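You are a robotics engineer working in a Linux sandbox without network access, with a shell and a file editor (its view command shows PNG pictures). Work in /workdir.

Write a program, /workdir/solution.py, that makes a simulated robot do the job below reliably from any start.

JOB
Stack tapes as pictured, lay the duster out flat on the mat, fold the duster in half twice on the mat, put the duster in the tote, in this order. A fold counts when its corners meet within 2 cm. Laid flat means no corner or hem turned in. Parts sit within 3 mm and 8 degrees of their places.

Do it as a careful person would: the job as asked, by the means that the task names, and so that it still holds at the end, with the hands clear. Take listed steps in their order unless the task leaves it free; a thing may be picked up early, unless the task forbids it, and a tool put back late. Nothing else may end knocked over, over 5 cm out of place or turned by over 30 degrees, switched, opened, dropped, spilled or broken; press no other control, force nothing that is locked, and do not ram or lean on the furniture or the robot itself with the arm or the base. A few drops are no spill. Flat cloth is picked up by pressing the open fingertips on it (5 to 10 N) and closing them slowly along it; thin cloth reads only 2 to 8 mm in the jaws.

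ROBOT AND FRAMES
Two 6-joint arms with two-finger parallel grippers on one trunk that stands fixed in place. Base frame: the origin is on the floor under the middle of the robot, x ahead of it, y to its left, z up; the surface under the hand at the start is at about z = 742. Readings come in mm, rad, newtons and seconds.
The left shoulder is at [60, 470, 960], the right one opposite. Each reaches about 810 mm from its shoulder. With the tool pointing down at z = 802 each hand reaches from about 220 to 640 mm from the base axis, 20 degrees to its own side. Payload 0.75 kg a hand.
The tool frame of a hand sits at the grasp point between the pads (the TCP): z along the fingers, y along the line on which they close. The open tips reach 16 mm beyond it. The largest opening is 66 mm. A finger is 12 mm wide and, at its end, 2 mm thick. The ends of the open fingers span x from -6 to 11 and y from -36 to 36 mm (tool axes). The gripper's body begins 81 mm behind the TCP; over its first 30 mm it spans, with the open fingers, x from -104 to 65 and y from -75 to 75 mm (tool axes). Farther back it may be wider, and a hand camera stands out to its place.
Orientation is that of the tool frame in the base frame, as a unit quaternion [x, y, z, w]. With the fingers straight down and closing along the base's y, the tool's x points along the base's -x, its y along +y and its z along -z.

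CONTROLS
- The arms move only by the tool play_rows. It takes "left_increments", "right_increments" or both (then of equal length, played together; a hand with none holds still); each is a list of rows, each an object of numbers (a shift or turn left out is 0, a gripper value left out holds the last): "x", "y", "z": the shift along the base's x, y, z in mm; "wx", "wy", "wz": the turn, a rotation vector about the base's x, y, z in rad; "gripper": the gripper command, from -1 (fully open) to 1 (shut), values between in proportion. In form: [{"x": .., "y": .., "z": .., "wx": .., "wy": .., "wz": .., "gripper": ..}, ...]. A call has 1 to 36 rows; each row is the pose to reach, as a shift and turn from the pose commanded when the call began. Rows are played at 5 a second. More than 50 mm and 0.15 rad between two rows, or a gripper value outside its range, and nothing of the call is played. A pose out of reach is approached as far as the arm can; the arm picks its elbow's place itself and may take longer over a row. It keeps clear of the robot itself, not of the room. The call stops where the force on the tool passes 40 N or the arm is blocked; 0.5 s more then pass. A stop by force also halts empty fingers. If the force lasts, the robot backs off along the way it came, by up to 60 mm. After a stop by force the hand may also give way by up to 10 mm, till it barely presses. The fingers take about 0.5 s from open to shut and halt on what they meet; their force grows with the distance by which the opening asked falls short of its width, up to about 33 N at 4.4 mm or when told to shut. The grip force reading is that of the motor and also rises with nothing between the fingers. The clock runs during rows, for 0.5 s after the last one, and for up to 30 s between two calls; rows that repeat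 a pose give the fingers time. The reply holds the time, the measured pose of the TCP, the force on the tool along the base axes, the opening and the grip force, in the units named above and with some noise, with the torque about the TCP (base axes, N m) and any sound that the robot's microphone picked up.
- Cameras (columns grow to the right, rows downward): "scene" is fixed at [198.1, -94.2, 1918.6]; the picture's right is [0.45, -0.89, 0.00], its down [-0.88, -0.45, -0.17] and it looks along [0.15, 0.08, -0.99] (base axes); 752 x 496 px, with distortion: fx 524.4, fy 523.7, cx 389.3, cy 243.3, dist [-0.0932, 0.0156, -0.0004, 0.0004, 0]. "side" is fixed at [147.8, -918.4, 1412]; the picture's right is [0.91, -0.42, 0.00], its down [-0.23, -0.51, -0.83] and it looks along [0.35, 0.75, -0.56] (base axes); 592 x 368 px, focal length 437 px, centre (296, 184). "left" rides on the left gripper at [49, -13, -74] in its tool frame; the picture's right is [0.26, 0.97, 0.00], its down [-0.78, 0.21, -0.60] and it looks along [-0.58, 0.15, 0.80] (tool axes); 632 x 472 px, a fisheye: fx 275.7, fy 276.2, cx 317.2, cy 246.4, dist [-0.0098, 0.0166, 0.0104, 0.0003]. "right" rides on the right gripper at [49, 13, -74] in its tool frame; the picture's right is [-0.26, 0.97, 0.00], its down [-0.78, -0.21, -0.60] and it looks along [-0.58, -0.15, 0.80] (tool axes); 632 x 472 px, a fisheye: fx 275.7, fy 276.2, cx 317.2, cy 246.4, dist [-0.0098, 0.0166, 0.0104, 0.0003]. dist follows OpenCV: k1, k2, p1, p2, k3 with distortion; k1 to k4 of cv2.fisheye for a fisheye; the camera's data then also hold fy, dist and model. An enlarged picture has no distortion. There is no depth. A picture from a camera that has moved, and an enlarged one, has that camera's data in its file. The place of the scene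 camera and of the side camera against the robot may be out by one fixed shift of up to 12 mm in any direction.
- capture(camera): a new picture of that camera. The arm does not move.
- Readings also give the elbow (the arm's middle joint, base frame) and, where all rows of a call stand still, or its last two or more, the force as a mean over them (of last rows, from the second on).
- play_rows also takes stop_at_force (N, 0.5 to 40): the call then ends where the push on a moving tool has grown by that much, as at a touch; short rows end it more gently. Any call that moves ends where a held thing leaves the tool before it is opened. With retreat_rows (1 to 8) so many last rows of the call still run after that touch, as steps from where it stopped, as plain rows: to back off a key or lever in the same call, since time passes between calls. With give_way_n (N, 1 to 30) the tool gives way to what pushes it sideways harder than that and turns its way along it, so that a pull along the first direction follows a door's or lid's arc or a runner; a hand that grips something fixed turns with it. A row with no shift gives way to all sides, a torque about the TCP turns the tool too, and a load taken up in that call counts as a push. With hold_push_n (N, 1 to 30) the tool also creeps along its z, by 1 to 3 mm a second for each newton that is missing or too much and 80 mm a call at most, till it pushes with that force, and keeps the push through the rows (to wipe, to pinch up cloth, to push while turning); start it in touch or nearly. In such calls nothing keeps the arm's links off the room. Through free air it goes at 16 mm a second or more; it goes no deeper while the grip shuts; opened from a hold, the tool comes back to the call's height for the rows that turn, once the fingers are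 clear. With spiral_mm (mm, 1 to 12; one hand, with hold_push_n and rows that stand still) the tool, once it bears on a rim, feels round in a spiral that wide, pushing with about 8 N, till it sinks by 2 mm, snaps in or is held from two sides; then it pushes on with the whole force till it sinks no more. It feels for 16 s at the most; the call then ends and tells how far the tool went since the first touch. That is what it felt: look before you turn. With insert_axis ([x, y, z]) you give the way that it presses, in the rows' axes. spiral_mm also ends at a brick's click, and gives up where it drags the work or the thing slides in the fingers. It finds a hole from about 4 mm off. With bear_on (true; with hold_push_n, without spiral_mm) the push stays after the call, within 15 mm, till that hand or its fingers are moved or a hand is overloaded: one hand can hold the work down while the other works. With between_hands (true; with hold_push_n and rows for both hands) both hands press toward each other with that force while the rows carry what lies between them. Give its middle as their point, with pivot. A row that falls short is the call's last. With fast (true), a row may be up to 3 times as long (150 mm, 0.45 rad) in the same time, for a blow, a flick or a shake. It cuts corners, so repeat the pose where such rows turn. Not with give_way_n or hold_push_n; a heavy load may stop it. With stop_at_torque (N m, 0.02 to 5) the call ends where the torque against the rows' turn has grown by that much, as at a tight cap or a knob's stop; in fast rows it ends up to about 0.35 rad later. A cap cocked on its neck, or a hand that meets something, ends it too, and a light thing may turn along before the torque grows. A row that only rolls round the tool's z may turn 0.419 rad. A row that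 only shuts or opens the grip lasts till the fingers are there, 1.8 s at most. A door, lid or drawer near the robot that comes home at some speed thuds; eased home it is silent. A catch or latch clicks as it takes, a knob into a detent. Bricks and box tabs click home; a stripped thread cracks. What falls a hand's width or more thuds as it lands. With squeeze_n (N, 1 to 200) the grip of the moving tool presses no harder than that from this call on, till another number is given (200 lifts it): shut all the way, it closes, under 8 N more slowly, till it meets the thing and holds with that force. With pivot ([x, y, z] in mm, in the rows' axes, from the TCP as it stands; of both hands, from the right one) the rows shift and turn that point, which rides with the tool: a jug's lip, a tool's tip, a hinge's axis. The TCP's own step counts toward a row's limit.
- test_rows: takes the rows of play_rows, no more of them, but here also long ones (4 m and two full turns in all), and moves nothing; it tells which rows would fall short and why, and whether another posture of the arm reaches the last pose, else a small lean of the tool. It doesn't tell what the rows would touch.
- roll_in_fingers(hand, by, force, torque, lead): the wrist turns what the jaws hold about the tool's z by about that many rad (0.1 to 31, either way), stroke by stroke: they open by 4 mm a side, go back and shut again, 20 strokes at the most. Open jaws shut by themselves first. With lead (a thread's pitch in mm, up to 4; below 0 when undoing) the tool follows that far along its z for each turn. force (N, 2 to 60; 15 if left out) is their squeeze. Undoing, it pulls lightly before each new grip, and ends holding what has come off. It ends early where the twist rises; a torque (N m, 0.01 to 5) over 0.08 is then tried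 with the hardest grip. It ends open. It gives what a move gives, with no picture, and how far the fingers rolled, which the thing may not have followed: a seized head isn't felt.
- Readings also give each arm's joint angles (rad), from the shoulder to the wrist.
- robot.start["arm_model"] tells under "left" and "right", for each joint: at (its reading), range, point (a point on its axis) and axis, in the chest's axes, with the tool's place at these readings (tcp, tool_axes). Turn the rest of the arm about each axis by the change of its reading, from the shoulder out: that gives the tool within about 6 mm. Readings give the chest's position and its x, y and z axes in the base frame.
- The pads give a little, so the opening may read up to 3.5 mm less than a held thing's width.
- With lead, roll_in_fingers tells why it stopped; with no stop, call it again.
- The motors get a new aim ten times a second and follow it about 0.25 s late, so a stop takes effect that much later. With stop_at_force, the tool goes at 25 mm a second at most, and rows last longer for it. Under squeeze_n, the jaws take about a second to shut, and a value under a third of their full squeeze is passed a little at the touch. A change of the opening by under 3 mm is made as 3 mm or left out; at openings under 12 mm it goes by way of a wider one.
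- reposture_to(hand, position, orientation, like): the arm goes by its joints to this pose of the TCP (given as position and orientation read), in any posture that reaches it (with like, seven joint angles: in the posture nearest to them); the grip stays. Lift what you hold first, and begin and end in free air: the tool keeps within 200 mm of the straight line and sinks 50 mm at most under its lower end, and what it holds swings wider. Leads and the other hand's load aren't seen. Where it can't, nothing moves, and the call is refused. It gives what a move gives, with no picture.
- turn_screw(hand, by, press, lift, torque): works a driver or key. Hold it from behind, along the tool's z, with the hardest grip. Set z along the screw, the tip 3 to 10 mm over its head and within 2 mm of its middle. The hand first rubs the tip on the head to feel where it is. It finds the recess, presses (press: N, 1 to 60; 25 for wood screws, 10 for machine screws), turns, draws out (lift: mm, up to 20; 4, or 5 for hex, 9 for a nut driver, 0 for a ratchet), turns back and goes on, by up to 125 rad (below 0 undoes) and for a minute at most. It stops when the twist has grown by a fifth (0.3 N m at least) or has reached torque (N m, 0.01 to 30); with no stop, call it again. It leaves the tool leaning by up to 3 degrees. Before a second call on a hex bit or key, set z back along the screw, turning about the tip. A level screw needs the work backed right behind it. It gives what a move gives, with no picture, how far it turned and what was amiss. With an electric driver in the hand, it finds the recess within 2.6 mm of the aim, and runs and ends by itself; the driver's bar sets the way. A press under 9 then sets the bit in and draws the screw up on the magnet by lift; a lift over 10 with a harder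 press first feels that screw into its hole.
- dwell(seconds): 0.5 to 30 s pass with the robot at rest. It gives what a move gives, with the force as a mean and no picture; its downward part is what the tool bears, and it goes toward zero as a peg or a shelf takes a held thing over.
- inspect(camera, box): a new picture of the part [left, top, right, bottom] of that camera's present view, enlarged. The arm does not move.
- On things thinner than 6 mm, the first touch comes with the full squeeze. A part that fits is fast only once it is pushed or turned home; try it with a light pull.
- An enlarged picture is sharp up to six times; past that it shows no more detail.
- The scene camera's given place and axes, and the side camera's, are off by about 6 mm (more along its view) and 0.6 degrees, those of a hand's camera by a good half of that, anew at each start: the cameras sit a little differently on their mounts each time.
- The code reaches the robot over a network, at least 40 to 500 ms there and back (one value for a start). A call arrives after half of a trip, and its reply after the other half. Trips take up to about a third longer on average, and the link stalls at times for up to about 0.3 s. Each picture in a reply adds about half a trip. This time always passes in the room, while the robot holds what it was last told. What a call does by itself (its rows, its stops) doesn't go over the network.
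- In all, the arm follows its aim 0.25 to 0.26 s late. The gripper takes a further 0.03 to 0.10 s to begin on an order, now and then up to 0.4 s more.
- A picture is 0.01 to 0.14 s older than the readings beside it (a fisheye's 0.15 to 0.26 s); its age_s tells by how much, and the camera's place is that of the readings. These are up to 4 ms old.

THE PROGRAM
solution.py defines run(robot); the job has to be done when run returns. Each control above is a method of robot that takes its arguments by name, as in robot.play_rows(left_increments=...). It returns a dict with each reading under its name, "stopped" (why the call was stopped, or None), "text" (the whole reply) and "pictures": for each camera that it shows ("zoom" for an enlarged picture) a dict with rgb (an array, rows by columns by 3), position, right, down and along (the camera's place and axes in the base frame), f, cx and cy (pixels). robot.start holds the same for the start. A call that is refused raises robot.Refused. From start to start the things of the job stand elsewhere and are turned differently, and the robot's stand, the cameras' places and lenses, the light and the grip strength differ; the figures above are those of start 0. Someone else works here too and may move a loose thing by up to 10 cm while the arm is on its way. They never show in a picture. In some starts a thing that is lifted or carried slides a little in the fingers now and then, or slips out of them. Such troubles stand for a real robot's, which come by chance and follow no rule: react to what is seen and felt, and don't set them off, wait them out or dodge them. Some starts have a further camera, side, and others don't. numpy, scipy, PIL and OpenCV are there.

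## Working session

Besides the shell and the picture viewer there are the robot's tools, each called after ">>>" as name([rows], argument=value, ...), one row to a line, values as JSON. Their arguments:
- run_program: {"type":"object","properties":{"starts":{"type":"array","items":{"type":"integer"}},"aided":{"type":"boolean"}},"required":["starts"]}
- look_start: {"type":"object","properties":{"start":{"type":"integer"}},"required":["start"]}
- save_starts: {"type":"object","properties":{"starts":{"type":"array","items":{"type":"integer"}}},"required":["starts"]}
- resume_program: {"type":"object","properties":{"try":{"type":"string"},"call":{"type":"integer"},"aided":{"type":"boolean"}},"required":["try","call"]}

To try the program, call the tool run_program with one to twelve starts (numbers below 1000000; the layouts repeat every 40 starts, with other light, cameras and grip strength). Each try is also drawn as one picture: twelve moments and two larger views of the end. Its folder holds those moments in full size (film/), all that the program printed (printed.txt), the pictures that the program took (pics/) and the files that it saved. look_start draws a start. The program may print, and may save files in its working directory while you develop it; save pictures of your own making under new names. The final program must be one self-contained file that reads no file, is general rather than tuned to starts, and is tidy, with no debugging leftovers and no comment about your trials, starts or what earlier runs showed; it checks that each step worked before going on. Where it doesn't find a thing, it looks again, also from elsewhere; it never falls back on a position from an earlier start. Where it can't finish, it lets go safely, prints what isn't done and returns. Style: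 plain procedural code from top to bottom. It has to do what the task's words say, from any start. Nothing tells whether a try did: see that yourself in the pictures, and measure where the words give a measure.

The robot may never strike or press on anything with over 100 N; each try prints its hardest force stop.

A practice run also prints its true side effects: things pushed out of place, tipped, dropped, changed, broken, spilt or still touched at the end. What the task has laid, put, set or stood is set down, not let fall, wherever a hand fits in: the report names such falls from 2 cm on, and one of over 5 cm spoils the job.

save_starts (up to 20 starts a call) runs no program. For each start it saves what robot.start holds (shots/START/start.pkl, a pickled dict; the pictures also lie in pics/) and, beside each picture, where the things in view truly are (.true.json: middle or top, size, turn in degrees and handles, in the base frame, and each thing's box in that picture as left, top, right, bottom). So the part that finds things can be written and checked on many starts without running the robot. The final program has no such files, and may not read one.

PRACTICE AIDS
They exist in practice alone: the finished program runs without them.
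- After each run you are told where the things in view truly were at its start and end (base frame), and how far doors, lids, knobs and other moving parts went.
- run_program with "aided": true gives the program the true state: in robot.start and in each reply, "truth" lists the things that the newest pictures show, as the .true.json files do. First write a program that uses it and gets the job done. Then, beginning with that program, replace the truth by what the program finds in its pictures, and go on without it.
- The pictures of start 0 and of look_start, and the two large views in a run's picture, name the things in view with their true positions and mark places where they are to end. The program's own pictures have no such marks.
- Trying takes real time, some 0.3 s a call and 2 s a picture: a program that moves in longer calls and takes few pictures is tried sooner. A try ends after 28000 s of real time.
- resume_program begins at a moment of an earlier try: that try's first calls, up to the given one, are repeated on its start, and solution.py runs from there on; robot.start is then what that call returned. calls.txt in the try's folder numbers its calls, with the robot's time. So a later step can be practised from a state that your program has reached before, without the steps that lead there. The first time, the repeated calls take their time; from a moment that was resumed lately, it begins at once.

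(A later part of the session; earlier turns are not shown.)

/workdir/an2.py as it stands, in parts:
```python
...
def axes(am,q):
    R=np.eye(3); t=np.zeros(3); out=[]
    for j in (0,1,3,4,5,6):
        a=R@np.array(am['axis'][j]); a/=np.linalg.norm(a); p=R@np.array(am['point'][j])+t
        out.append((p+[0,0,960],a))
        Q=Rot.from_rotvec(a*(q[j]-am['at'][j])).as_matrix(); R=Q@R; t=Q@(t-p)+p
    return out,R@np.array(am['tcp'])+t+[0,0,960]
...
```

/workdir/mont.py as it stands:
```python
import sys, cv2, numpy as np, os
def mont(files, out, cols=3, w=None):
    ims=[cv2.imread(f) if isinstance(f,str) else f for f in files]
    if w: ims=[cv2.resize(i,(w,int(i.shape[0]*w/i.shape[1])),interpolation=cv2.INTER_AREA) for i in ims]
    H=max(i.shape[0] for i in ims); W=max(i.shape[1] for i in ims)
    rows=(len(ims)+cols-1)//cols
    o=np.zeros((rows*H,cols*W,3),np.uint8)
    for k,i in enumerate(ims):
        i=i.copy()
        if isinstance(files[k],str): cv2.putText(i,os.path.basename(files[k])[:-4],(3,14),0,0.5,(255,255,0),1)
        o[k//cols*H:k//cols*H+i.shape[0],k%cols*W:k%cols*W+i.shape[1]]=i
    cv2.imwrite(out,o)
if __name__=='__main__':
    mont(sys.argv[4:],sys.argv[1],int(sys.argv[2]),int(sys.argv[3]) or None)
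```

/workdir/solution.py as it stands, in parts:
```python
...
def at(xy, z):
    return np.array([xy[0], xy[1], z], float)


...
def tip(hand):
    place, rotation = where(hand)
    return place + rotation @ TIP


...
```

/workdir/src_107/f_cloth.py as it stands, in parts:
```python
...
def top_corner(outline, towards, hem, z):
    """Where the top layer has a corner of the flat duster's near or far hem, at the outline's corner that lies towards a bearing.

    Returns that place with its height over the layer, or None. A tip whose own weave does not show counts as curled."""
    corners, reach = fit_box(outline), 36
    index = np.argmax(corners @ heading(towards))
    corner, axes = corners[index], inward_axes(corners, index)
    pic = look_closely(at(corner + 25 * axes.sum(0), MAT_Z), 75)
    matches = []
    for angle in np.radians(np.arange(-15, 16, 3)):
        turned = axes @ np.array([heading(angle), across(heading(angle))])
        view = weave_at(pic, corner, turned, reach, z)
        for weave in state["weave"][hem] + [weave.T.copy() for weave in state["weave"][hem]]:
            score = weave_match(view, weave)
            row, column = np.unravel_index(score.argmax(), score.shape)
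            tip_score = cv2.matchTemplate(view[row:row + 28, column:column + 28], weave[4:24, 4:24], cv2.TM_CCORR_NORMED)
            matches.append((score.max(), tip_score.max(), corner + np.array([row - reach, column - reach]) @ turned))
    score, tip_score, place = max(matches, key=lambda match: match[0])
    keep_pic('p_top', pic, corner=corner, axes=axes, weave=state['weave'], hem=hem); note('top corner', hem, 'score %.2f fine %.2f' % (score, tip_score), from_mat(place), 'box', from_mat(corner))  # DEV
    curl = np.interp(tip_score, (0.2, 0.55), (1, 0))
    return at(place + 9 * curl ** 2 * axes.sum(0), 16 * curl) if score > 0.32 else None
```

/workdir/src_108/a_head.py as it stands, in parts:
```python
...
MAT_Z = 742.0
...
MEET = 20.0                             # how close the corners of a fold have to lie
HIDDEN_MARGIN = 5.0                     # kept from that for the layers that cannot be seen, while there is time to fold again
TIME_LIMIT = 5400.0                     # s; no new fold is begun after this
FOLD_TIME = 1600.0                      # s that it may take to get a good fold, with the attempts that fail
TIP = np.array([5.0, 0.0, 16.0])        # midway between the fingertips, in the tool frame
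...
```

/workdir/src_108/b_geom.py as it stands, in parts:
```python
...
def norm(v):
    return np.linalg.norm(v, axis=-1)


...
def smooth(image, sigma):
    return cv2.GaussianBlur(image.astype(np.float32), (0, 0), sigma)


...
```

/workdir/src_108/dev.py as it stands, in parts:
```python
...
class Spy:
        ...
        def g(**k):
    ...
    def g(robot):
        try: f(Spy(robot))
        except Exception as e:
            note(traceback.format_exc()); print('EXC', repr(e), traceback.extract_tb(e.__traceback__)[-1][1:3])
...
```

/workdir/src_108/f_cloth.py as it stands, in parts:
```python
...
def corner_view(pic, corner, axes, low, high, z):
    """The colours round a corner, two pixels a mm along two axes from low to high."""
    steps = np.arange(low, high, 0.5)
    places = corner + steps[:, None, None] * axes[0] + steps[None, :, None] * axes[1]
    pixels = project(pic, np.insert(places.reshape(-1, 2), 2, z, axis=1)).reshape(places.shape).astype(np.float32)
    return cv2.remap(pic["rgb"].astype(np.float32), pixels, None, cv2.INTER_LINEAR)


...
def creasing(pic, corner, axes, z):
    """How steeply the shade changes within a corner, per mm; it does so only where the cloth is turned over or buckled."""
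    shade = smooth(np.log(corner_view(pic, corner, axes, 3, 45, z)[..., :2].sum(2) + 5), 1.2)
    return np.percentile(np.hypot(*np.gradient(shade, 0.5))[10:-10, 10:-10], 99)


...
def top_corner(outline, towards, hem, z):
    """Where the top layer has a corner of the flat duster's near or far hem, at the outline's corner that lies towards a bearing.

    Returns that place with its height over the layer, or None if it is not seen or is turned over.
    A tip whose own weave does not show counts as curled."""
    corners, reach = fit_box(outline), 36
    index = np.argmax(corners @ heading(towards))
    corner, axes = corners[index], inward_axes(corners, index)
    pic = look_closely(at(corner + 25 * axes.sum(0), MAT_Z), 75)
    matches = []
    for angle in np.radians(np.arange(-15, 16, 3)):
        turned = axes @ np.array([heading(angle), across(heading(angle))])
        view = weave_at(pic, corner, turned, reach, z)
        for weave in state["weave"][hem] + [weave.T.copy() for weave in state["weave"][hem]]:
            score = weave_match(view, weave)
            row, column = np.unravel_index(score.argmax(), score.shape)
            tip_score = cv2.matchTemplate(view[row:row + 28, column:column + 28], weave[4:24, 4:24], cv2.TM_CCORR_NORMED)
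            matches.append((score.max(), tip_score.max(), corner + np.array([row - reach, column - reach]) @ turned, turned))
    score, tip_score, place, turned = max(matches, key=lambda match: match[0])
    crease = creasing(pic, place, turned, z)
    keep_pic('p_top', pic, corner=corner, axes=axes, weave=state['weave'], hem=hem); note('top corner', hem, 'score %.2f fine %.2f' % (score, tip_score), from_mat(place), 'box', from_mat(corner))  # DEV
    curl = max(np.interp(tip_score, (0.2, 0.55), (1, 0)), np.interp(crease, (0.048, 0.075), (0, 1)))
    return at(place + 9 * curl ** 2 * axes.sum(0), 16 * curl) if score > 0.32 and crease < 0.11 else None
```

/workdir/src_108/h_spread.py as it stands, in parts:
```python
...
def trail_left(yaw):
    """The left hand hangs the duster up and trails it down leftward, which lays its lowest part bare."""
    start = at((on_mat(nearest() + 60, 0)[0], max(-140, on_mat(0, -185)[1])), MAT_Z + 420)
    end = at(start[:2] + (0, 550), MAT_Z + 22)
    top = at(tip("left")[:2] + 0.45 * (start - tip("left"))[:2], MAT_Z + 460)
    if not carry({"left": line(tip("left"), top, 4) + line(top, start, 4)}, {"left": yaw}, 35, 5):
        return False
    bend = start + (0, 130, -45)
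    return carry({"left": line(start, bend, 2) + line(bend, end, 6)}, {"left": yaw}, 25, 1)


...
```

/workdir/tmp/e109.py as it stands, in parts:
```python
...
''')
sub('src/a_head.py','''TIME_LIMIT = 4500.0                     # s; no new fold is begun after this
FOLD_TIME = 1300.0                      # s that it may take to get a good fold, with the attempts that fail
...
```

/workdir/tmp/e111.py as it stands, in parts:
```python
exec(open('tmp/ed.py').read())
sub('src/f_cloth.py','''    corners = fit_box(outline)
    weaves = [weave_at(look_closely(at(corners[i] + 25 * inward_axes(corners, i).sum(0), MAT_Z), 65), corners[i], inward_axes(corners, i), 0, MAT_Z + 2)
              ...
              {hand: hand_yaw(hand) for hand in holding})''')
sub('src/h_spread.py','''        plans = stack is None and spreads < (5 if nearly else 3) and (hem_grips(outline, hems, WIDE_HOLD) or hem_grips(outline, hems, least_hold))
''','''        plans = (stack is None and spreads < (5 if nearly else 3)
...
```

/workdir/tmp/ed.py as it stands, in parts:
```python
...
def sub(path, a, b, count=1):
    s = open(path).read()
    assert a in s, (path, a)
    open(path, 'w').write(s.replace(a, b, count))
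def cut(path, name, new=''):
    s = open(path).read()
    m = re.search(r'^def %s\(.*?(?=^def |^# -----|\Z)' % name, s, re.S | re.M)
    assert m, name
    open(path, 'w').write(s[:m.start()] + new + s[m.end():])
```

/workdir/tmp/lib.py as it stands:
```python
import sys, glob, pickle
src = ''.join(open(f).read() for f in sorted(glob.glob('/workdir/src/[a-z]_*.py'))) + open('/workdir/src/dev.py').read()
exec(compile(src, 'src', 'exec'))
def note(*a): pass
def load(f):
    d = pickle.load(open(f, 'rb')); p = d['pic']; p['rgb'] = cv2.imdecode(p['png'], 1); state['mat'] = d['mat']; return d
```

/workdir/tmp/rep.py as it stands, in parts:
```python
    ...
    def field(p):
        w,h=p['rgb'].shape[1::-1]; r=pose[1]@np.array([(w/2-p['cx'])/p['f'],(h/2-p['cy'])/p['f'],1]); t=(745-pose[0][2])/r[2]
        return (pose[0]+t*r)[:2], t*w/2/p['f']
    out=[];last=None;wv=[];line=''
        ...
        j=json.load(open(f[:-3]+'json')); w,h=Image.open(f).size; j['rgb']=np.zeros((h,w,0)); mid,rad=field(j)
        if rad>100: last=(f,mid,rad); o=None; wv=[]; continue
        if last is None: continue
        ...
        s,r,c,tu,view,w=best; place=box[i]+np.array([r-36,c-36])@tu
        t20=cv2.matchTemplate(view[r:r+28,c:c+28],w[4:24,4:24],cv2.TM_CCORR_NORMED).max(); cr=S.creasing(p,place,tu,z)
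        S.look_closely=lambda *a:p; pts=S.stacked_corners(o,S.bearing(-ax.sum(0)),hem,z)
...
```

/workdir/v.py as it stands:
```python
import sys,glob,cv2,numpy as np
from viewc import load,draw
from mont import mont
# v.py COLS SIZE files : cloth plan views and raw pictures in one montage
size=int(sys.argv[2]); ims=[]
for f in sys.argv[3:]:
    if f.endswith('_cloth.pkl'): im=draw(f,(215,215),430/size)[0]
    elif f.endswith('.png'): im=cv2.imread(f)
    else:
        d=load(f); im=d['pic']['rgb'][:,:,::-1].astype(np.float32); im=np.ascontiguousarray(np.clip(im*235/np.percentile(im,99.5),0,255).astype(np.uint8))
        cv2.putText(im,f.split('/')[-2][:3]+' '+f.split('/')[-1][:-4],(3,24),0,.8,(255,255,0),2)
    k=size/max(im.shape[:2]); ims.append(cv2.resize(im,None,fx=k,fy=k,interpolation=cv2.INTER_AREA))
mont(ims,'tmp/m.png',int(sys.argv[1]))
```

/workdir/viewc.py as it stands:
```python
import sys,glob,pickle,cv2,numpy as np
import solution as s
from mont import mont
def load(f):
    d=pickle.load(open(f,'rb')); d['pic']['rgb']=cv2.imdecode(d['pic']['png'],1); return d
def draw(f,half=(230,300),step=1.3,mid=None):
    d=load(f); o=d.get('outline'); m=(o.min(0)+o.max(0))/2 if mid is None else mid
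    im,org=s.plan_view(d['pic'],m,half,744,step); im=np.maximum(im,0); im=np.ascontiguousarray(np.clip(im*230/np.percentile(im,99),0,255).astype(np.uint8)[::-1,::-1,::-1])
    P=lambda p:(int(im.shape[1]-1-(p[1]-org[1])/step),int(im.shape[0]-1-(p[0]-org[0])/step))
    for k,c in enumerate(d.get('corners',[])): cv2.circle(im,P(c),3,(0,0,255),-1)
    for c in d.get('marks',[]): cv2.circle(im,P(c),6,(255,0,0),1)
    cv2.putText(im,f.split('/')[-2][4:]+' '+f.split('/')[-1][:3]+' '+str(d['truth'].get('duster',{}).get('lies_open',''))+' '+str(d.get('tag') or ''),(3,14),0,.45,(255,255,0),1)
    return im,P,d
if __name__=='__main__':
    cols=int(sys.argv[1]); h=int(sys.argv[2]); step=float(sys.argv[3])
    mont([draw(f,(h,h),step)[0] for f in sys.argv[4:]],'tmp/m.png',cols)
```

```bash
cd /workdir; python3 v.py 3 450 runs/108_start21/pics/{255_scene,256_scene,257_left,258_zoom,259_right,260_zoom}.png
```

```text
(no output)
```

View /workdir/tmp/m.png

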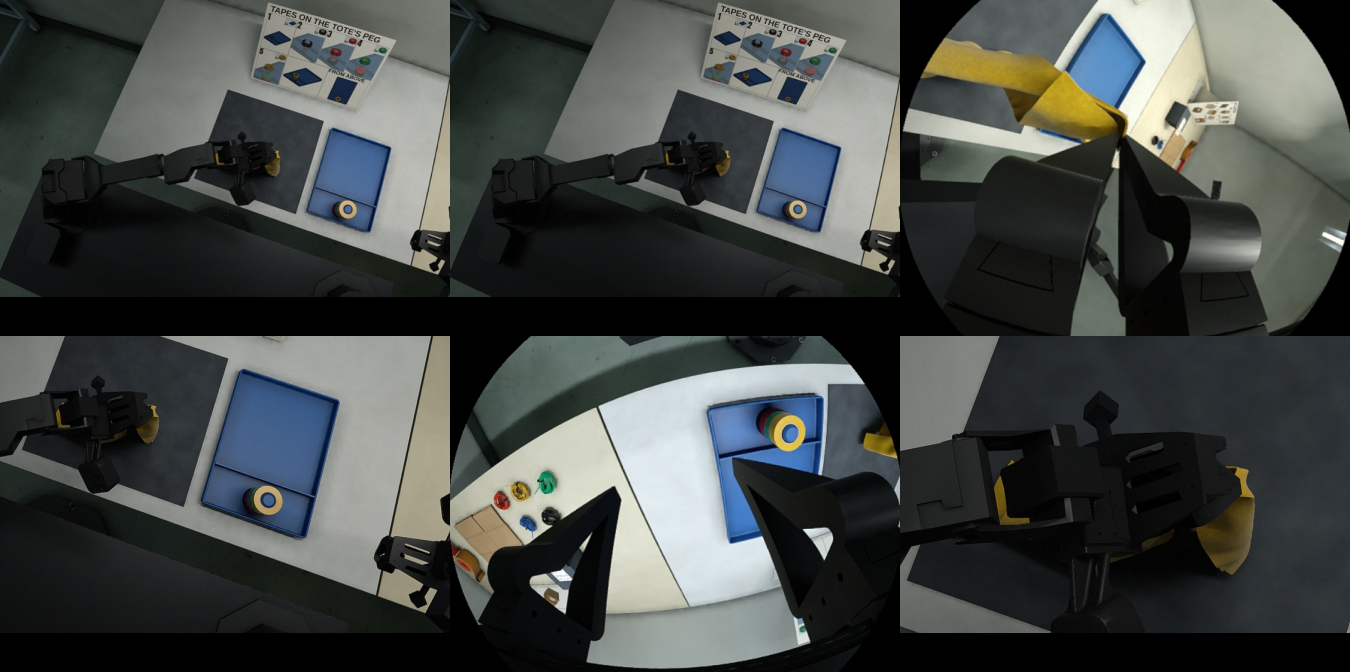

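```bash
cd /workdir; sed -i "s#t\*w/2/p\['f'\]#t*min(w,h)/2/p['f']#; s/if rad>100: last=(f,mid,rad)/if rad>102: last=(f,mid,rad*1.1)/" tmp/rep.py; (timeout 100 python3 tmp/rep.py 31 22 > tmp/r1.txt 2>&1 &  timeout 100 python3 tmp/rep.py 26 29 > tmp/r2.txt 2>&1; wait); cat tmp/r1.txt tmp/r2.txt
```

```text
 31 FLAT |n416 0.77 0.68 c35 =3 |n417 0.70 0.55 c35 =5 |n418 0.77 0.67 c35 =3 |n452 0.69 0.42 c37 =7 |n453 0.81 0.83 c36 =5 |n454 0.70 0.45 c37 =7 |F495 0.60 0.57 c40 =20 |F509 0.72 0.66 c36 =19
 31 FLAT |n675 0.64 0.37 c37 =10 |n676 0.80 0.66 c36 =3 |n677 0.64 0.37 c36 =10 |n710 0.60 0.46 c37 =6 |n711 0.82 0.74 c34 =5 |n712 0.60 0.46 c37 =6 |F753 0.64 0.28 c65 =27 |F766 0.64 0.25 c44 =25
 31 FLAT |n929 0.74 0.58 c53 =6 |n930 0.83 0.61 c34 =6 |n931 0.73 0.58 c51 =6 |n966 0.72 0.56 c44 =3 |n967 0.77 0.64 c36 =11 |n968 0.72 0.58 c44 =3 |n1001 0.68 0.39 c49 =9 |n1002 0.84 0.63 c36 =12 |n1003 0.68 0.41 c46 =8
 31 FLAT |n1223 0.71 0.57 c36 =6 |n1224 0.60 0.56 c35 =6 |n1225 0.70 0.57 c36 =6 |n1259 0.66 0.24 c705 =-1
 31 FLAT
 31 FLAT |n1571 0.68 0.60 c38 =9 |n1572 0.73 0.56 c35 =7 |n1573 0.69 0.62 c38 =9 |F1613 0.44 0.26 c297 =-1
 31 FLAT |n1989 0.72 0.67 c37 =7 |n1990 0.71 0.37 c95 =20 |n1991 0.73 0.66 c38 =7 |F2030 0.56 0.30 c36 =14 |F2042 0.64 0.34 c35 =11
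 31 FLAT |n2230 0.52 0.33 c299 =-1
 31 FLAT |n2412 0.53 0.24 c607 =-1
 31 FLAT |n2560 0.66 0.19 c164 =-1
 31 FLAT |n2749 0.73 0.66 c974 =-1
 31 FLAT

 22 FLAT |n393 0.73 0.66 c42 =1 |n394 0.81 0.74 c36 =4 |n395 0.74 0.73 c40 =2 |F437 0.41 0.24 c245 =-1
 22 FLAT |n652 0.59 0.26 c35 =17 |n653 0.57 0.40 c41 =14 |n654 0.60 0.28 c38 =16 |F695 0.33 0.19 c160 =-1
 22 FLAT |n853 0.59 0.35 c376 =-1
 22 FLAT |n1145 0.68 0.32 c40 =11 |n1146 0.68 0.43 c37 =9 |n1147 0.67 0.31 c40 =12 |F1186 0.27 0.42 c58 =-1
 22 FLAT |n1363 0.52 0.30 c163 =-1 |n1364 0.74 0.80 c37 =4 |n1365 0.53 0.32 c162 =-1 |F1403 0.43 0.70 c38 =16 |F1418 0.75 0.77 c36 =10
 22 FLAT |n1689 0.61 0.41 c881 =-1
 22 FLAT |n1834 0.58 0.25 c452 =-1
 22 FLAT |n2068 0.46 0.37 c44 =10 |n2069 0.67 0.20 c36 =21
 22 FLAT |n2375 0.52 0.52 c39 =7 |n2376 0.58 0.32 c37 =13 |n2377 0.51 0.46 c41 =7 |n2410 0.55 0.42 c1104 =-1
 22 FLAT |n2543 0.71 0.35 c40 =10 |n2544 0.66 0.32 c35 =13 |n2545 0.71 0.35 c194 =-1 |n2577 0.65 0.30 c40 =13 |n2578 0.67 0.33 c35 =13 |n2579 0.65 0.32 c39 =12 |n2610 0.68 0.40 c39 =13 |n2611 0.72 0.61 c35 =15 |n2612 0.69 0.45 c39 =12 |F2651 0.38 0.22 c226 =-1
 22 FLAT |n2827 0.43 0.28 c97 =22 |n2828 0.57 0.29 c36 =14 |n2829 0.42 0.24 c99 =22 |F2868 0.67 0.24 c113 =-1
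 22 FLAT |n3193 0.63 0.38 c37 =10 |n3194 0.69 0.31 c36 =13 |n3195 0.65 0.40 c37 =10 |F3235 0.36 0.21 c104 =24 |F3248 0.55 0.26 c48 =17 |E3281 0.61 0.35 c41 =11

 26 FLAT |n370 0.66 0.44 c41 =6 |n371 0.66 0.52 c36 =7 |n372 0.67 0.54 c38 =7 |n407 0.76 0.69 c41 =24 |n408 0.65 0.57 c38 =11 |n409 0.65 0.55 c38 =11 |F450 0.76 0.69 c40 =18 |F463 0.73 0.71 c39 =8 |E497 0.82 0.79 c36 =36
 26 FLAT |n826 0.73 0.66 c43 =8 |n827 0.71 0.29 c39 =14 |n828 0.71 0.27 c39 =15 |n862 0.71 0.55 c41 =2 |n863 0.66 0.39 c38 =8 |n864 0.66 0.43 c39 =7
 26 FLAT |n1134 0.58 0.51 c39 =15 |n1135 0.61 0.69 c41 =2 |n1136 0.61 0.66 c43 =3 |n1172 0.57 0.55 c37 =11 |n1173 0.69 0.44 c41 =9 |n1174 0.68 0.42 c42 =9 |n1208 0.54 0.53 c38 =7 |n1209 0.62 0.56 c44 =4 |n1210 0.62 0.52 c45 =4 |F1248 0.24 0.17 c440 =-1
 26 FLAT
 26 FLAT
 26 FLAT
 26 FLAT
 26 FLAT
 26 FLAT |n2299 0.66 0.56 c41 =6 |n2300 0.63 0.30 c83 =21
 26 FLAT
 26 FLAT |n2709 0.67 0.25 c44 =22 |n2710 0.30 0.25 c186 =-1
 26 FLAT |n2909 0.62 0.38 c41 =8 |n2910 0.74 0.67 c40 =2 |n2911 0.74 0.66 c41 =2 |F2951 0.75 0.45 c95 =22 |F2967 0.74 0.45 c94 =20

 29 FLAT |n593 0.67 0.23 c207 =-1
 29 FLAT |n933 0.77 0.36 c540 =-1
 29 FLAT |n1167 0.79 0.61 c39 =7 |n1168 0.70 0.76 c223 =-1
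 29 FLAT |n1431 0.73 0.52 c39 =5 |n1432 0.74 0.58 c33 =5 |n1433 0.73 0.51 c38 =5 |n1468 0.69 0.63 c39 =7 |n1469 0.75 0.54 c34 =4 |n1470 0.68 0.63 c38 =7 |n1505 0.65 0.54 c834 =-1
 29 FLAT |n1638 0.83 0.55 c39 =6 |n1639 0.74 0.46 c34 =6 |n1640 0.83 0.55 c39 =6 |n1673 0.79 0.64 c38 =1 |n1674 0.77 0.75 c33 =5 |n1675 0.79 0.65 c39 =1 |F1715 0.42 0.17 c148 =-1
 29 FLAT |n1984 0.35 0.26 c233 =-1
 29 FLAT |n2236 0.75 0.48 c161 =-1
 29 FLAT |n2863 0.71 0.38 c35 =10 |n2864 0.75 0.45 c34 =5 |n2865 0.71 0.37 c35 =10 |n2898 0.68 0.30 c44 =12 |n2899 0.76 0.47 c35 =7 |n2900 0.68 0.30 c45 =13 |F2940 0.57 0.28 c110 =-1 |F2955 0.68 0.46 c36 =18
 29 FLAT |n3198 0.37 0.29 c125 =-1
```

```bash
cd /workdir; python3 v.py 4 340 runs/108_start29/pics/{593,933,1168,1505,2236,1984}_zoom.png runs/108_start31/pics/{2749,2412,2560,2230}_zoom.png runs/108_start22/pics/{1689,1834}_zoom.png; cp tmp/m.png tmp/m1.png; python3 - <<'E'
import glob,os,json
from PIL import Image
key=lambda f:int(os.path.basename(f).split('_')[0])
zs=sorted(glob.glob('/workdir/runs/108_start26/pics/*_zoom.png'),key=key); n=[key(f) for f in zs]
out=[]
for i in range(len(n)-5):
    if n[i+4]-n[i]==4 and n[i+5]-n[i+4]>10: out.append(zs[i+5])
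print([key(f) for f in out]); os.system('cd /workdir; python3 v.py 4 340 '+' '.join(out[:12]))
E
```

```text
[369, 825, 1133, 1452, 1742, 1878, 2036, 2147, 2298, 2548, 2708, 2908]
```

View /workdir/tmp/m1.png

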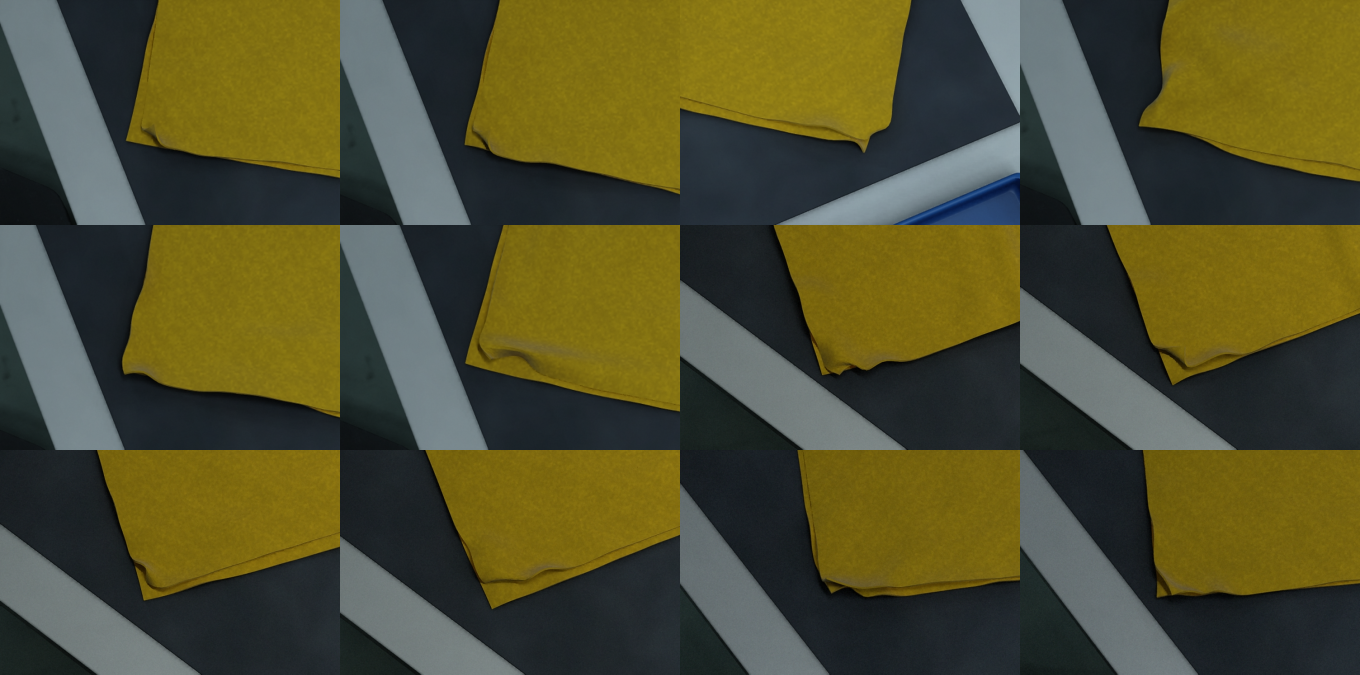

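View /workdir/tmp/m.png

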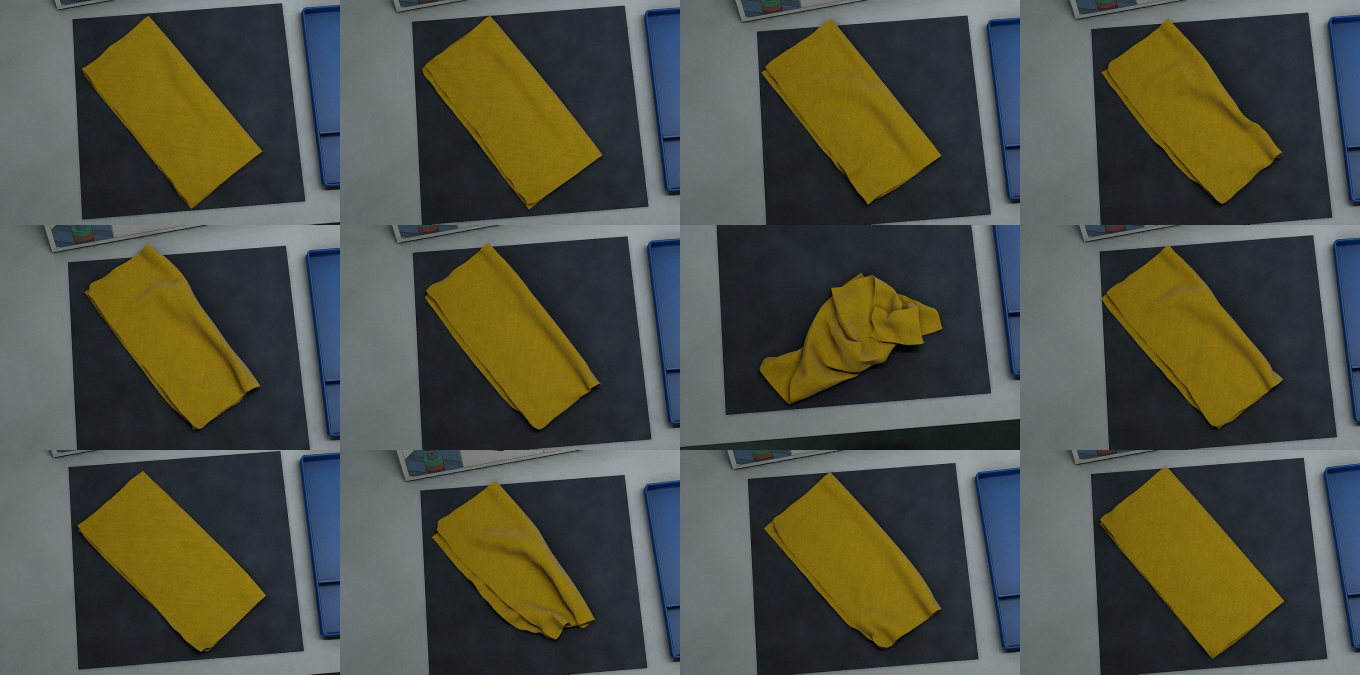

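```bash
cd /workdir; cat > tmp/top8.py <<'E'
exec(open('/workdir/tmp/lib.py').read())
S=[d for d in pickle.load(open('/workdir/tmp/top5.pkl','rb')) if d['sc']>0.32]
def crease(d,lo):
    col=d['col'].astype(np.float32); sh=smooth(np.log(col[...,:2].sum(2)+5),1.2); g=np.hypot(*np.gradient(sh))*2
    k=2*(lo+5); return np.percentile(g[k:90,k:90],99)
for d in S:
    c=[crease(d,lo) for lo in (8,14,18,22)]
    if c[0]>0.1: print(d['name'],d['hem'][0],'sc %.2f'%d['sc'],(np.array(c)*1000).round().astype(int),d['e'].round(),'z %.0f'%d['zt'],'true %.0f'%norm(d['true'][:,None]-d['true']).max())
E
python3 tmp/top8.py; grep -vE "play_rows$|capture$|inspect$" runs/108_start21/calls.txt | tail -5 | cut -c1-200
sed -i "s#cr=S.creasing(p,place,tu,z)#cr=S.creasing(p,place+10*tu.sum(0),tu,z)#" tmp/rep.py; (timeout 60 python3 tmp/rep.py 24 23 20 27 > tmp/r1.txt 2>&1 &  timeout 60 python3 tmp/rep.py 28 25 30 > tmp/r2.txt 2>&1; wait); cat tmp/r1.txt tmp/r2.txt | sed -E 's/\|n[0-9]* /|n/g; s/0\././g'
```

```text
103_123/334 f sc 0.51 [162  82  85  47] [20.  3.] z 13 true 26
103_124/350 n sc 0.50 [367 322  49  46] [8. 4.] z 0 true 17
103_127/378 f sc 0.43 [334 312 130  35] [ 6. 21.] z 13 true 19
103_127/554 n sc 0.53 [1133  483   40   41] [11. 13.] z 13 true 17
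103_129/399 f sc 0.46 [211 221 175  61] [-1. 23.] z 16 true 21
103_133/394 f sc 0.57 [244 119  53  31] [8. 2.] z 11 true 13
104_120/329 n sc 0.55 [136  36  35  35] [7. 9.] z 2 true 15
104_120/376 f sc 0.36 [198  76  38  38] [1. 9.] z 17 true 17
104_163/455 n sc 0.56 [132  40  36  36] [12.  3.] z 3 true 4
104_164/379 n sc 0.56 [118  43  43  42] [17. 16.] z 0 true 23
104_165/486 n sc 0.54 [104  41  37  38] [1. 7.] z 5 true 7
104_166/629 f sc 0.39 [308 200  97  40] [24. 19.] z 17 true 34
104_166/665 f sc 0.59 [279 173 117  37] [21. 20.] z 20 true 30
104_167/302 n sc 0.57 [551 130  35  35] [9. 7.] z 6 true 15
104_167/690 n sc 0.50 [1456   48   47   43] [10.  7.] z 26 true 29
104_171/616 n sc 0.54 [830 108  55  36] [12.  8.] z 0 true 14
104_177/637 n sc 0.33 [159  98  66  51] [ 9. -0.] z 0 true 21
107_200/736 n sc 0.54 [702 280 292 298] [29. 26.] z 8 true 34
107_201/769 f sc 0.44 [267  44  35  32] [5. 9.] z 12 true 21
107_201/804 f sc 0.61 [394  34  33  32] [4. 9.] z 12 true 19
107_201/818 f sc 0.60 [481  34  33  33] [5. 8.] z 14 true 21
107_206/1002 f sc 0.72 [205  33  32  30] [14. 14.] z 13 true 19
107_206/949 f sc 0.35 [153 176 108 101] [16. 19.] z 12 true 26
107_206/985 f sc 0.46 [187  34  31  31] [13. 19.] z 13 true 24
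107_209/355 f sc 0.65 [121  51  33  33] [12.  4.] z 19 true 24
107_210/407 n sc 0.57 [294 130  36  35] [8. 4.] z 7 true 12
107_210/644 n sc 0.35 [274 284 280  34] [16. -4.] z 2 true 14
107_216/363 n sc 0.66 [501  36  36  37] [7. 6.] z 14 true 15

 24 FLAT |n.67 .64 c40 =5 |n.90 .90 c36 =1 |n.67 .65 c41 =5 |F377 .68 .46 c34 =16 |E411 .82 .68 c33 =16 |E426 .84 .67 c32 =19
 24 FLAT |n.69 .58 c36 =8 |n.63 .26 c38 =-1
 24 FLAT |n.78 .45 c36 =10 |n.85 .60 c33 =2 |n.78 .44 c36 =10 |F1237 .24 .25 c309 =-1
 24 FLAT |n.70 .68 c35 =4 |n.79 .63 c32 =0 |n.70 .67 c34 =4 |n.70 .34 c34 =10 |n.80 .67 c32 =2 |n.70 .35 c34 =10 |F1461 .68 .37 c36 =36 |F1474 .64 .16 c36 =28
 24 FLAT |n.35 .22 c39 =-1
 24 FLAT |n.61 .34 c37 =-1
 24 FLAT |n.66 .48 c35 =4 |n.84 .67 c33 =7 |n.66 .46 c35 =5 |F2008 .74 .46 c35 =11 |F2022 .72 .49 c34 =7
 24 FLAT |n.64 .19 c34 =21 |n.83 .62 c36 =8 |n.64 .20 c34 =21 |n.60 .22 c36 =-1

 23 FLAT |n.72 .55 c34 =5 |n.82 .80 c34 =3 |n.72 .56 c35 =5 |F387 .44 .64 c39 =11 |E422 .80 .79 c31 =25 |E437 .80 .78 c31 =18
 23 FLAT |n.72 .23 c35 =19
 23 FLAT |n.63 .36 c34 =9 |n.72 .44 c32 =7 |n.63 .37 c34 =9 |F1067 .42 .22 c123 =-1
 23 FLAT |n.83 .74 c39 =3 |n.63 .34 c36 =-1
 23 FLAT |n.65 .38 c37 =10 |n.60 .39 c32 =11 |n.65 .32 c37 =13 |F2258 .64 .72 c37 =6 |E2292 .71 .70 c35 =2

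 20 FLAT |n.82 .69 c38 =2 |n.75 .54 c35 =4 |n.75 .54 c34 =4 |F356 .77 .69 c42 =10 |E391 .63 .33 c37 =-1
 20 FLAT |n.59 .24 c37 =15 |n.73 .59 c38 =2 |n.74 .61 c36 =2 |F763 .69 .55 c40 =11 |E796 .74 .60 c34 =11

 27 FLAT |n.34 .16 c45 =-1
 27 FLAT |n.63 .13 c36 =20 |n.83 .78 c35 =4 |n.63 .15 c36 =20 |F904 .68 .59 c38 =9 |E937 .73 .59 c35 =18 |E949 .75 .62 c38 =14

 28 FLAT |n.48 .20 c38 =19 |n.83 .75 c35 =4 |n.48 .22 c38 =18 |F397 .42 .19 c48 =-1
 28 FLAT |n.45 .32 c40 =13 |n.75 .26 c32 =18 |n.46 .30 c40 =14 |n.56 .48 c41 =7 |n.75 .31 c33 =16 |n.56 .49 c41 =7 |n.50 .68 c44 =4 |n.75 .35 c34 =23 |n.51 .70 c41 =4 |F730 .25 .22 c46 =-1
 28 FLAT |n.76 .45 c36 =10 |n.79 .76 c42 =7 |n.76 .45 c34 =9 |F905 .70 .45 c38 =6 |E936 .63 .38 c36 =21 |E947 .58 .31 c38 =29
 28 FLAT |n.77 .65 c43 =5 |n.64 .49 c37 =10 |n.75 .62 c42 =5 |F1165 .36 .18 c35 =29 |F1178 .55 .28 c35 =19
 28 FLAT |n.61 .34 c40 =10 |n.76 .43 c36 =9 |n.61 .33 c40 =10 |n.64 .50 c43 =6 |n.80 .49 c38 =14 |n.63 .49 c44 =7 |F1431 .25 .16 c38 =-1
 28 FLAT |n.66 .27 c36 =-1
 28 FLAT |n.76 .64 c36 =1 |n.84 .81 c34 =4 |n.75 .62 c35 =1 |n.72 .46 c36 =6 |n.85 .73 c34 =3 |n.72 .46 c37 =6 |F1964 .65 .32 c37 =22 |F1979 .69 .27 c37 =20
 28 FLAT |n.69 .41 c36 =9 |n.70 .57 c35 =4 |n.69 .41 c37 =8 |F2204 .50 .32 c123 =20 |F2219 .59 .35 c41 =18
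 28 FLAT |n.67 .35 c38 =17 |n.80 .54 c34 =5 |n.67 .35 c37 =17 |n.57 .38 c39 =-1
 28 FLAT
 28 FLAT |n.53 .36 c37 =11 |n.81 .81 c36 =3 |n.52 .37 c38 =11 |F2807 .74 .50 c37 =10 |E2840 .79 .52 c35 =28 |E2853 .80 .54 c37 =21

 25 FLAT |n.70 .60 c37 =3 |n.69 .48 c35 =4 |n.71 .64 c40 =3 |F379 .57 .36 c39 =16 |E414 .59 .47 c40 =32 |E426 .65 .61 c40 =34
 25 FLAT |n.52 .31 c40 =13 |n.58 .47 c34 =4 |n.52 .31 c39 =13 |n.63 .36 c40 =9 |n.60 .47 c35 =6 |n.64 .40 c38 =8 |n.65 .55 c40 =4 |n.68 .58 c35 =23 |n.65 .59 c42 =4
 25 FLAT |n.47 .25 c46 =-1
 25 FLAT |n.67 .37 c40 =8 |n.58 .57 c37 =8 |n.66 .35 c40 =9 |F1189 .69 .62 c42 =11 |E1220 .72 .65 c38 =16 |E1235 .71 .63 c40 =18
 25 FLAT |n.54 .40 c37 =11 |n.63 .34 c38 =11 |n.56 .40 c37 =11 |n.43 .34 c39 =11 |n.70 .56 c35 =10 |n.43 .32 c42 =11 |n.22 .16 c40 =-1
 25 FLAT |n.56 .23 c40 =-1
 25 FLAT |n.67 .50 c39 =7 |n.57 .30 c37 =-1
 25 FLAT |n.67 .47 c40 =5 |n.72 .72 c35 =6 |n.67 .47 c41 =5 |F2143 .52 .16 c40 =20 |F2156 .56 .16 c38 =18
 25 FLAT
 25 FLAT |n.67 .55 c39 =4 |n.69 .42 c35 =8 |n.68 .56 c38 =4 |F2453 .41 .28 c42 =25 |F2465 .50 .29 c40 =19
 25 FLAT |n.60 .47 c41 =5 |n.70 .39 c36 =8 |n.59 .60 c40 =3 |n.50 .19 c42 =23 |n.71 .41 c35 =7 |n.53 .24 c44 =20 |F2682 .33 .20 c36 =32 |F2698 .36 .26 c36 =21
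 25 FLAT |n.60 .31 c37 =15 |n.63 .51 c38 =3 |n.60 .30 c36 =15 |F2973 .66 .64 c36 =12 |E3004 .64 .47 c35 =19 |E3016 .65 .50 c35 =19

 30 FLAT |n.79 .59 c35 =5 |n.87 .79 c37 =1 |n.79 .58 c35 =5 |n.69 .72 c40 =15 |n.83 .85 c37 =12 |n.69 .72 c40 =15
 30 FLAT |n.64 .25 c39 =16 |n.80 .82 c35 =3 |n.64 .26 c38 =16 |F592 .70 .62 c35 =9 |E627 .75 .65 c34 =21 |E641 .74 .58 c33 =18
 30 FLAT
 30 FLAT |n.87 .67 c34 =9 |n.66 .76 c38 =8 |n.87 .68 c34 =9 |F1104 .52 .50 c37 =8 |E1137 .66 .60 c35 =11
```

```bash
cd /workdir; cat > tmp/e112.py <<'E'
exec(open('tmp/ed.py').read())
cut('src/f_cloth.py','creasing','''def is_turned_over(pic, corner, axes, z):
    """Whether a sharp shadow lies well within a corner, as it does where that corner is turned over on itself."""
    shade = smooth(np.log(corner_view(pic, corner, axes, 15, 45, z)[..., :2].sum(2) + 5), 1.2)
    return np.percentile(np.hypot(*np.gradient(shade, 0.5))[10:-10, 10:-10], 99) > 0.11


''')
sub('src/f_cloth.py','''    crease = creasing(pic, place, turned, z)
''','''    if score <= 0.32 or is_turned_over(pic, place, turned, z):
        return None
''')
sub('src/f_cloth.py','''    curl = max(np.interp(tip_score, (0.2, 0.55), (1, 0)), np.interp(crease, (0.048, 0.075), (0, 1)))
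    return at(place + 9 * curl ** 2 * axes.sum(0), 16 * curl) if score > 0.32 and crease < 0.11 else None''','''    curl = np.interp(tip_score, (0.2, 0.55), (1, 0))
    return at(place + 9 * curl ** 2 * axes.sum(0), 16 * curl)''')
sub('src/h_spread.py','''which lays its lowest part bare."""''','''which lays its lowest part bare.

    Tells whether the hand came down still holding it."""''')
sub('src/h_spread.py','''{"left": yaw}, 25, 1)
''','''{"left": yaw}, 25, 1) and tip("left")[2] < MAT_Z + 150
''')
sub('src/a_head.py','HIDDEN_MARGIN = 5.0','HIDDEN_MARGIN = 3.0')
sub('src/a_head.py','TIME_LIMIT = 5400.0','TIME_LIMIT = 9000.0')
sub('src/a_head.py','FOLD_TIME = 1600.0','FOLD_TIME = 3000.0')
E
python3 tmp/e112.py; python3 clean.py; python3 chk.py 1; cp solution.py final_109.py; diff final_108.py final_109.py; sed -i 's/^for d in sorted.*/for d in []:/' tmp/smoke.py; python3 tmp/smoke.py; sed -i 's/^TIME_LIMIT = 9000.0/TIME_LIMIT = 420.0 /' solution.py; grep -n "^TIME_LIMIT" solution.py
```

```text
unused set()
39,41c39,41
< HIDDEN_MARGIN = 5.0                     # kept from that for the layers that cannot be seen, while there is time to fold again
< TIME_LIMIT = 5400.0                     # s; no new fold is begun after this
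< FOLD_TIME = 1600.0                      # s that it may take to get a good fold, with the attempts that fail
---
> HIDDEN_MARGIN = 3.0                     # kept from that for the layers that cannot be seen, while there is time to fold again
> TIME_LIMIT = 9000.0                     # s; no new fold is begun after this
> FOLD_TIME = 3000.0                      # s that it may take to get a good fold, with the attempts that fail
1196,1199c1196,1199
< def creasing(pic, corner, axes, z):
<     """How steeply the shade changes within a corner, per mm; it does so only where the cloth is turned over or buckled."""
<     shade = smooth(np.log(corner_view(pic, corner, axes, 3, 45, z)[..., :2].sum(2) + 5), 1.2)
<     return np.percentile(np.hypot(*np.gradient(shade, 0.5))[10:-10, 10:-10], 99)
---
> def is_turned_over(pic, corner, axes, z):
>     """Whether a sharp shadow lies well within a corner, as it does where that corner is turned over on itself."""
>     shade = smooth(np.log(corner_view(pic, corner, axes, 15, 45, z)[..., :2].sum(2) + 5), 1.2)
>     return np.percentile(np.hypot(*np.gradient(shade, 0.5))[10:-10, 10:-10], 99) > 0.11
1244,1246c1244,1247
<     crease = creasing(pic, place, turned, z)
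<     curl = max(np.interp(tip_score, (0.2, 0.55), (1, 0)), np.interp(crease, (0.048, 0.075), (0, 1)))
<     return at(place + 9 * curl ** 2 * axes.sum(0), 16 * curl) if score > 0.32 and crease < 0.11 else None
---
>     if score <= 0.32 or is_turned_over(pic, place, turned, z):
>         return None
>     curl = np.interp(tip_score, (0.2, 0.55), (1, 0))
>     return at(place + 9 * curl ** 2 * axes.sum(0), 16 * curl)
1544c1545,1547
<     """The left hand hangs the duster up and trails it down leftward, which lays its lowest part bare."""
---
>     """The left hand hangs the duster up and trails it down leftward, which lays its lowest part bare.
> 
>     Tells whether the hand came down still holding it."""
1551c1554
<     return carry({"left": line(start, bend, 2) + line(bend, end, 6)}, {"left": yaw}, 25, 1)
---
>     return carry({"left": line(start, bend, 2) + line(bend, end, 6)}, {"left": yaw}, 25, 1) and tip("left")[2] < MAT_Z + 150
107_start200/736 None False
107_start200/735 [[279.0, -82.0, 12.0], [276.0, -79.0, 0.0], [276.0, -79.0, 0.0]] True
107_start217/390 [[438.0, 138.0, 4.0], [448.0, 139.0, 0.0], [449.0, 138.0, 0.0]] True
107_start203/386 [[591.0, -383.0, 0.0], [591.0, -380.0, 0.0]] True
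107_start206/949 [[409.0, 103.0, 12.0], [415.0, 110.0, 0.0], [415.0, 110.0, 0.0]] False
{'near': [(50, 50), (50, 50)], 'far': [(50, 50), (50, 50)]}
[np.float64(3.0), np.float64(0.5), np.float64(0.0)]
40:TIME_LIMIT = 420.0                      # s; no new fold is begun after this
```

>>> run_program(starts=[21,20,24,28], aided=true)

```text
start 21: the program ran to its end; ended at 670 s after 407 calls; force stops 0; side effects: none; picture: runs/109_start21/film.png
truly, at the start (base frame, mm): black tape roll middle [405.0, 224.0, 749.0], turned 105.0 degrees; red tape roll middle [319.0, 189.0, 749.0], turned 99.0 degrees; green tape roll middle [371.0, 407.0, 749.0], turned -100.0 degrees; yellow tape roll middle [347.0, 318.0, 749.0], turned 83.0 degrees; duster middle [601.0, 317.0, 756.0], its own corners [[665.0, 318.0, 741.0], [665.0, 241.0, 754.0], [511.0, 348.0, 741.0], [552.0, 424.0, 741.0]], 27% lying open; mat top [468.0, -68.0, 742.0], turned -90.0 degrees; tote top [513.0, -403.0, 744.0], turned -90.0 degrees
truly, at the end (base frame, mm): black tape roll middle [352.0, -402.0, 753.0], turned 34.0 degrees; red tape roll middle [353.0, -403.0, 772.0], turned 32.0 degrees; green tape roll middle [352.0, -403.0, 791.0], turned 172.0 degrees; yellow tape roll middle [352.0, -403.0, 810.0], turned 1.0 degrees; duster middle [513.0, -401.0, 750.0], its own corners [[433.0, -466.0, 745.0], [445.0, -474.0, 752.0], [429.0, -466.0, 751.0], [464.0, -487.0, 745.0]], 25% lying open; mat top [468.0, -68.0, 742.0], turned -90.0 degrees; tote top [513.0, -403.0, 744.0], turned -90.0 degrees; tote middle [468.0, -403.0, 782.0], turned -90.0 degrees; wire hank middle [345.0, -881.0, 753.0], turned 90.0 degrees; wire hank middle [433.0, -924.0, 753.0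], turned 90.0 degrees
Done: the tapes are stacked and the folded duster is in the tote.

start 20: the program ran to its end; ended at 760 s after 355 calls; force stops 0; side effects: none; picture: runs/109_start20/film.png
truly, at the start (base frame, mm): black tape roll middle [419.0, 341.0, 749.0], turned 92.0 degrees; red tape roll middle [321.0, 402.0, 749.0], turned 114.0 degrees; green tape roll middle [302.0, 279.0, 749.0], turned 7.0 degrees; yellow tape roll middle [444.0, 247.0, 751.0], turned 108.0 degrees; duster middle [575.0, 302.0, 758.0], its own corners [[626.0, 334.0, 741.0], [646.0, 257.0, 768.0], [484.0, 295.0, 741.0], [514.0, 412.0, 742.0]], 25% lying open; mat top [468.0, 32.0, 742.0], turned -90.0 degrees; tote top [513.0, -303.0, 744.0], turned -90.0 degrees
truly, at the end (base frame, mm): black tape roll middle [353.0, -302.0, 753.0], turned 23.0 degrees; red tape roll middle [353.0, -302.0, 772.0], turned 41.0 degrees; green tape roll middle [353.0, -302.0, 791.0], turned -44.0 degrees; yellow tape roll middle [353.0, -303.0, 810.0], turned 71.0 degrees; duster middle [460.0, 49.0, 743.0], its own corners [[603.0, 214.0, 751.0], [623.0, -99.0, 743.0], [314.0, -114.0, 745.0], [319.0, 186.0, 743.0]], 98% lying open; mat top [468.0, 32.0, 742.0], turned -90.0 degrees; tote top [513.0, -303.0, 744.0], turned -90.0 degrees; wire hank middle [345.0, -781.0, 753.0], turned 90.0 degrees; wire hank middle [331.0, -868.0, 753.0], turned 90.0 degrees; tote middle [468.0, -303.0, 782.0], turned -90.0 degrees; wire hank middle [438.0, -923.0, 753.0], turned 90.0 degrees
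Stopped: the duster could not be laid flat
Not done: lay the duster flat; fold the duster twice; put the duster in the tote

start 24: the program ran to its end; ended at 855 s after 475 calls; force stops 0; side effects: none; picture: runs/109_start24/film.png
truly, at the start (base frame, mm): black tape roll middle [312.0, 320.0, 749.0], turned -71.0 degrees; red tape roll middle [342.0, 184.0, 749.0], turned -168.0 degrees; green tape roll middle [409.0, 308.0, 749.0], turned 96.0 degrees; yellow tape roll middle [455.0, 413.0, 749.0], turned 106.0 degrees; duster middle [610.0, 314.0, 756.0], its own corners [[665.0, 326.0, 741.0], [694.0, 258.0, 766.0], [548.0, 330.0, 741.0], [631.0, 416.0, 741.0]], 26% lying open; mat top [468.0, -68.0, 742.0], turned -90.0 degrees; tote top [513.0, -403.0, 744.0], turned -90.0 degrees
truly, at the end (base frame, mm): black tape roll middle [353.0, -403.0, 753.0], turned 170.0 degrees; red tape roll middle [354.0, -403.0, 772.0], turned 123.0 degrees; green tape roll middle [353.0, -402.0, 791.0], turned 20.0 degrees; yellow tape roll middle [352.0, -404.0, 810.0], turned 0.0 degrees; duster middle [510.0, -403.0, 752.0], its own corners [[436.0, -470.0, 745.0], [445.0, -471.0, 746.0], [439.0, -486.0, 746.0], [434.0, -479.0, 750.0]], 25% lying open; mat top [468.0, -68.0, 742.0], turned -90.0 degrees; tote top [513.0, -403.0, 744.0], turned -90.0 degrees; tote middle [468.0, -403.0, 782.0], turned -90.0 degrees; wire hank middle [345.0, -881.0, 753.0], turned 90.0 degrees; wire hank middle [433.0, -924.0, 753.0], turned 90.0 degrees
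Done: the tapes are stacked and the folded duster is in the tote.

start 28: the program ran to its end; ended at 655 s after 421 calls; force stops 0; side effects: none; picture: runs/109_start28/film.png
truly, at the start (base frame, mm): black tape roll middle [417.0, 203.0, 749.0], turned -90.0 degrees; red tape roll middle [421.0, 447.0, 749.0], turned -152.0 degrees; green tape roll middle [385.0, 331.0, 749.0], turned 113.0 degrees; yellow tape roll middle [300.0, 194.0, 749.0], turned -89.0 degrees; duster middle [605.0, 251.0, 758.0], its own corners [[668.0, 301.0, 741.0], [682.0, 203.0, 762.0], [511.0, 249.0, 741.0], [554.0, 361.0, 741.0]], 27% lying open; mat top [468.0, -68.0, 742.0], turned -90.0 degrees; tote top [513.0, -403.0, 744.0], turned -90.0 degrees; tote middle [468.0, -403.0, 782.0], turned -90.0 degrees
truly, at the end (base frame, mm): black tape roll middle [351.0, -403.0, 753.0], turned -159.0 degrees; red tape roll middle [353.0, -402.0, 772.0], turned 107.0 degrees; green tape roll middle [353.0, -402.0, 791.0], turned 29.0 degrees; yellow tape roll middle [353.0, -402.0, 810.0], turned -147.0 degrees; duster middle [509.0, -409.0, 751.0], its own corners [[421.0, -460.0, 753.0], [446.0, -490.0, 745.0], [430.0, -475.0, 745.0], [439.0, -480.0, 755.0]], 25% lying open; mat top [468.0, -68.0, 742.0], turned -90.0 degrees; tote top [513.0, -403.0, 744.0], turned -90.0 degrees; tote middle [468.0, -403.0, 782.0], turned -90.0 degrees; wire hank middle [345.0, -881.0, 753.0], turned 90.0 degrees; wire hank middle [433.0, -924.0, 753.0], turned 90.0 degrees
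Not done: keep the duster's corners within 2 cm of each other in the tote
```

```bash
cd /workdir; cp final_109.py solution.py; python3 -m py_compile solution.py; grep -n "^TIME_LIMIT" solution.py
```

```text
40:TIME_LIMIT = 9000.0                     # s; no new fold is begun after this
```

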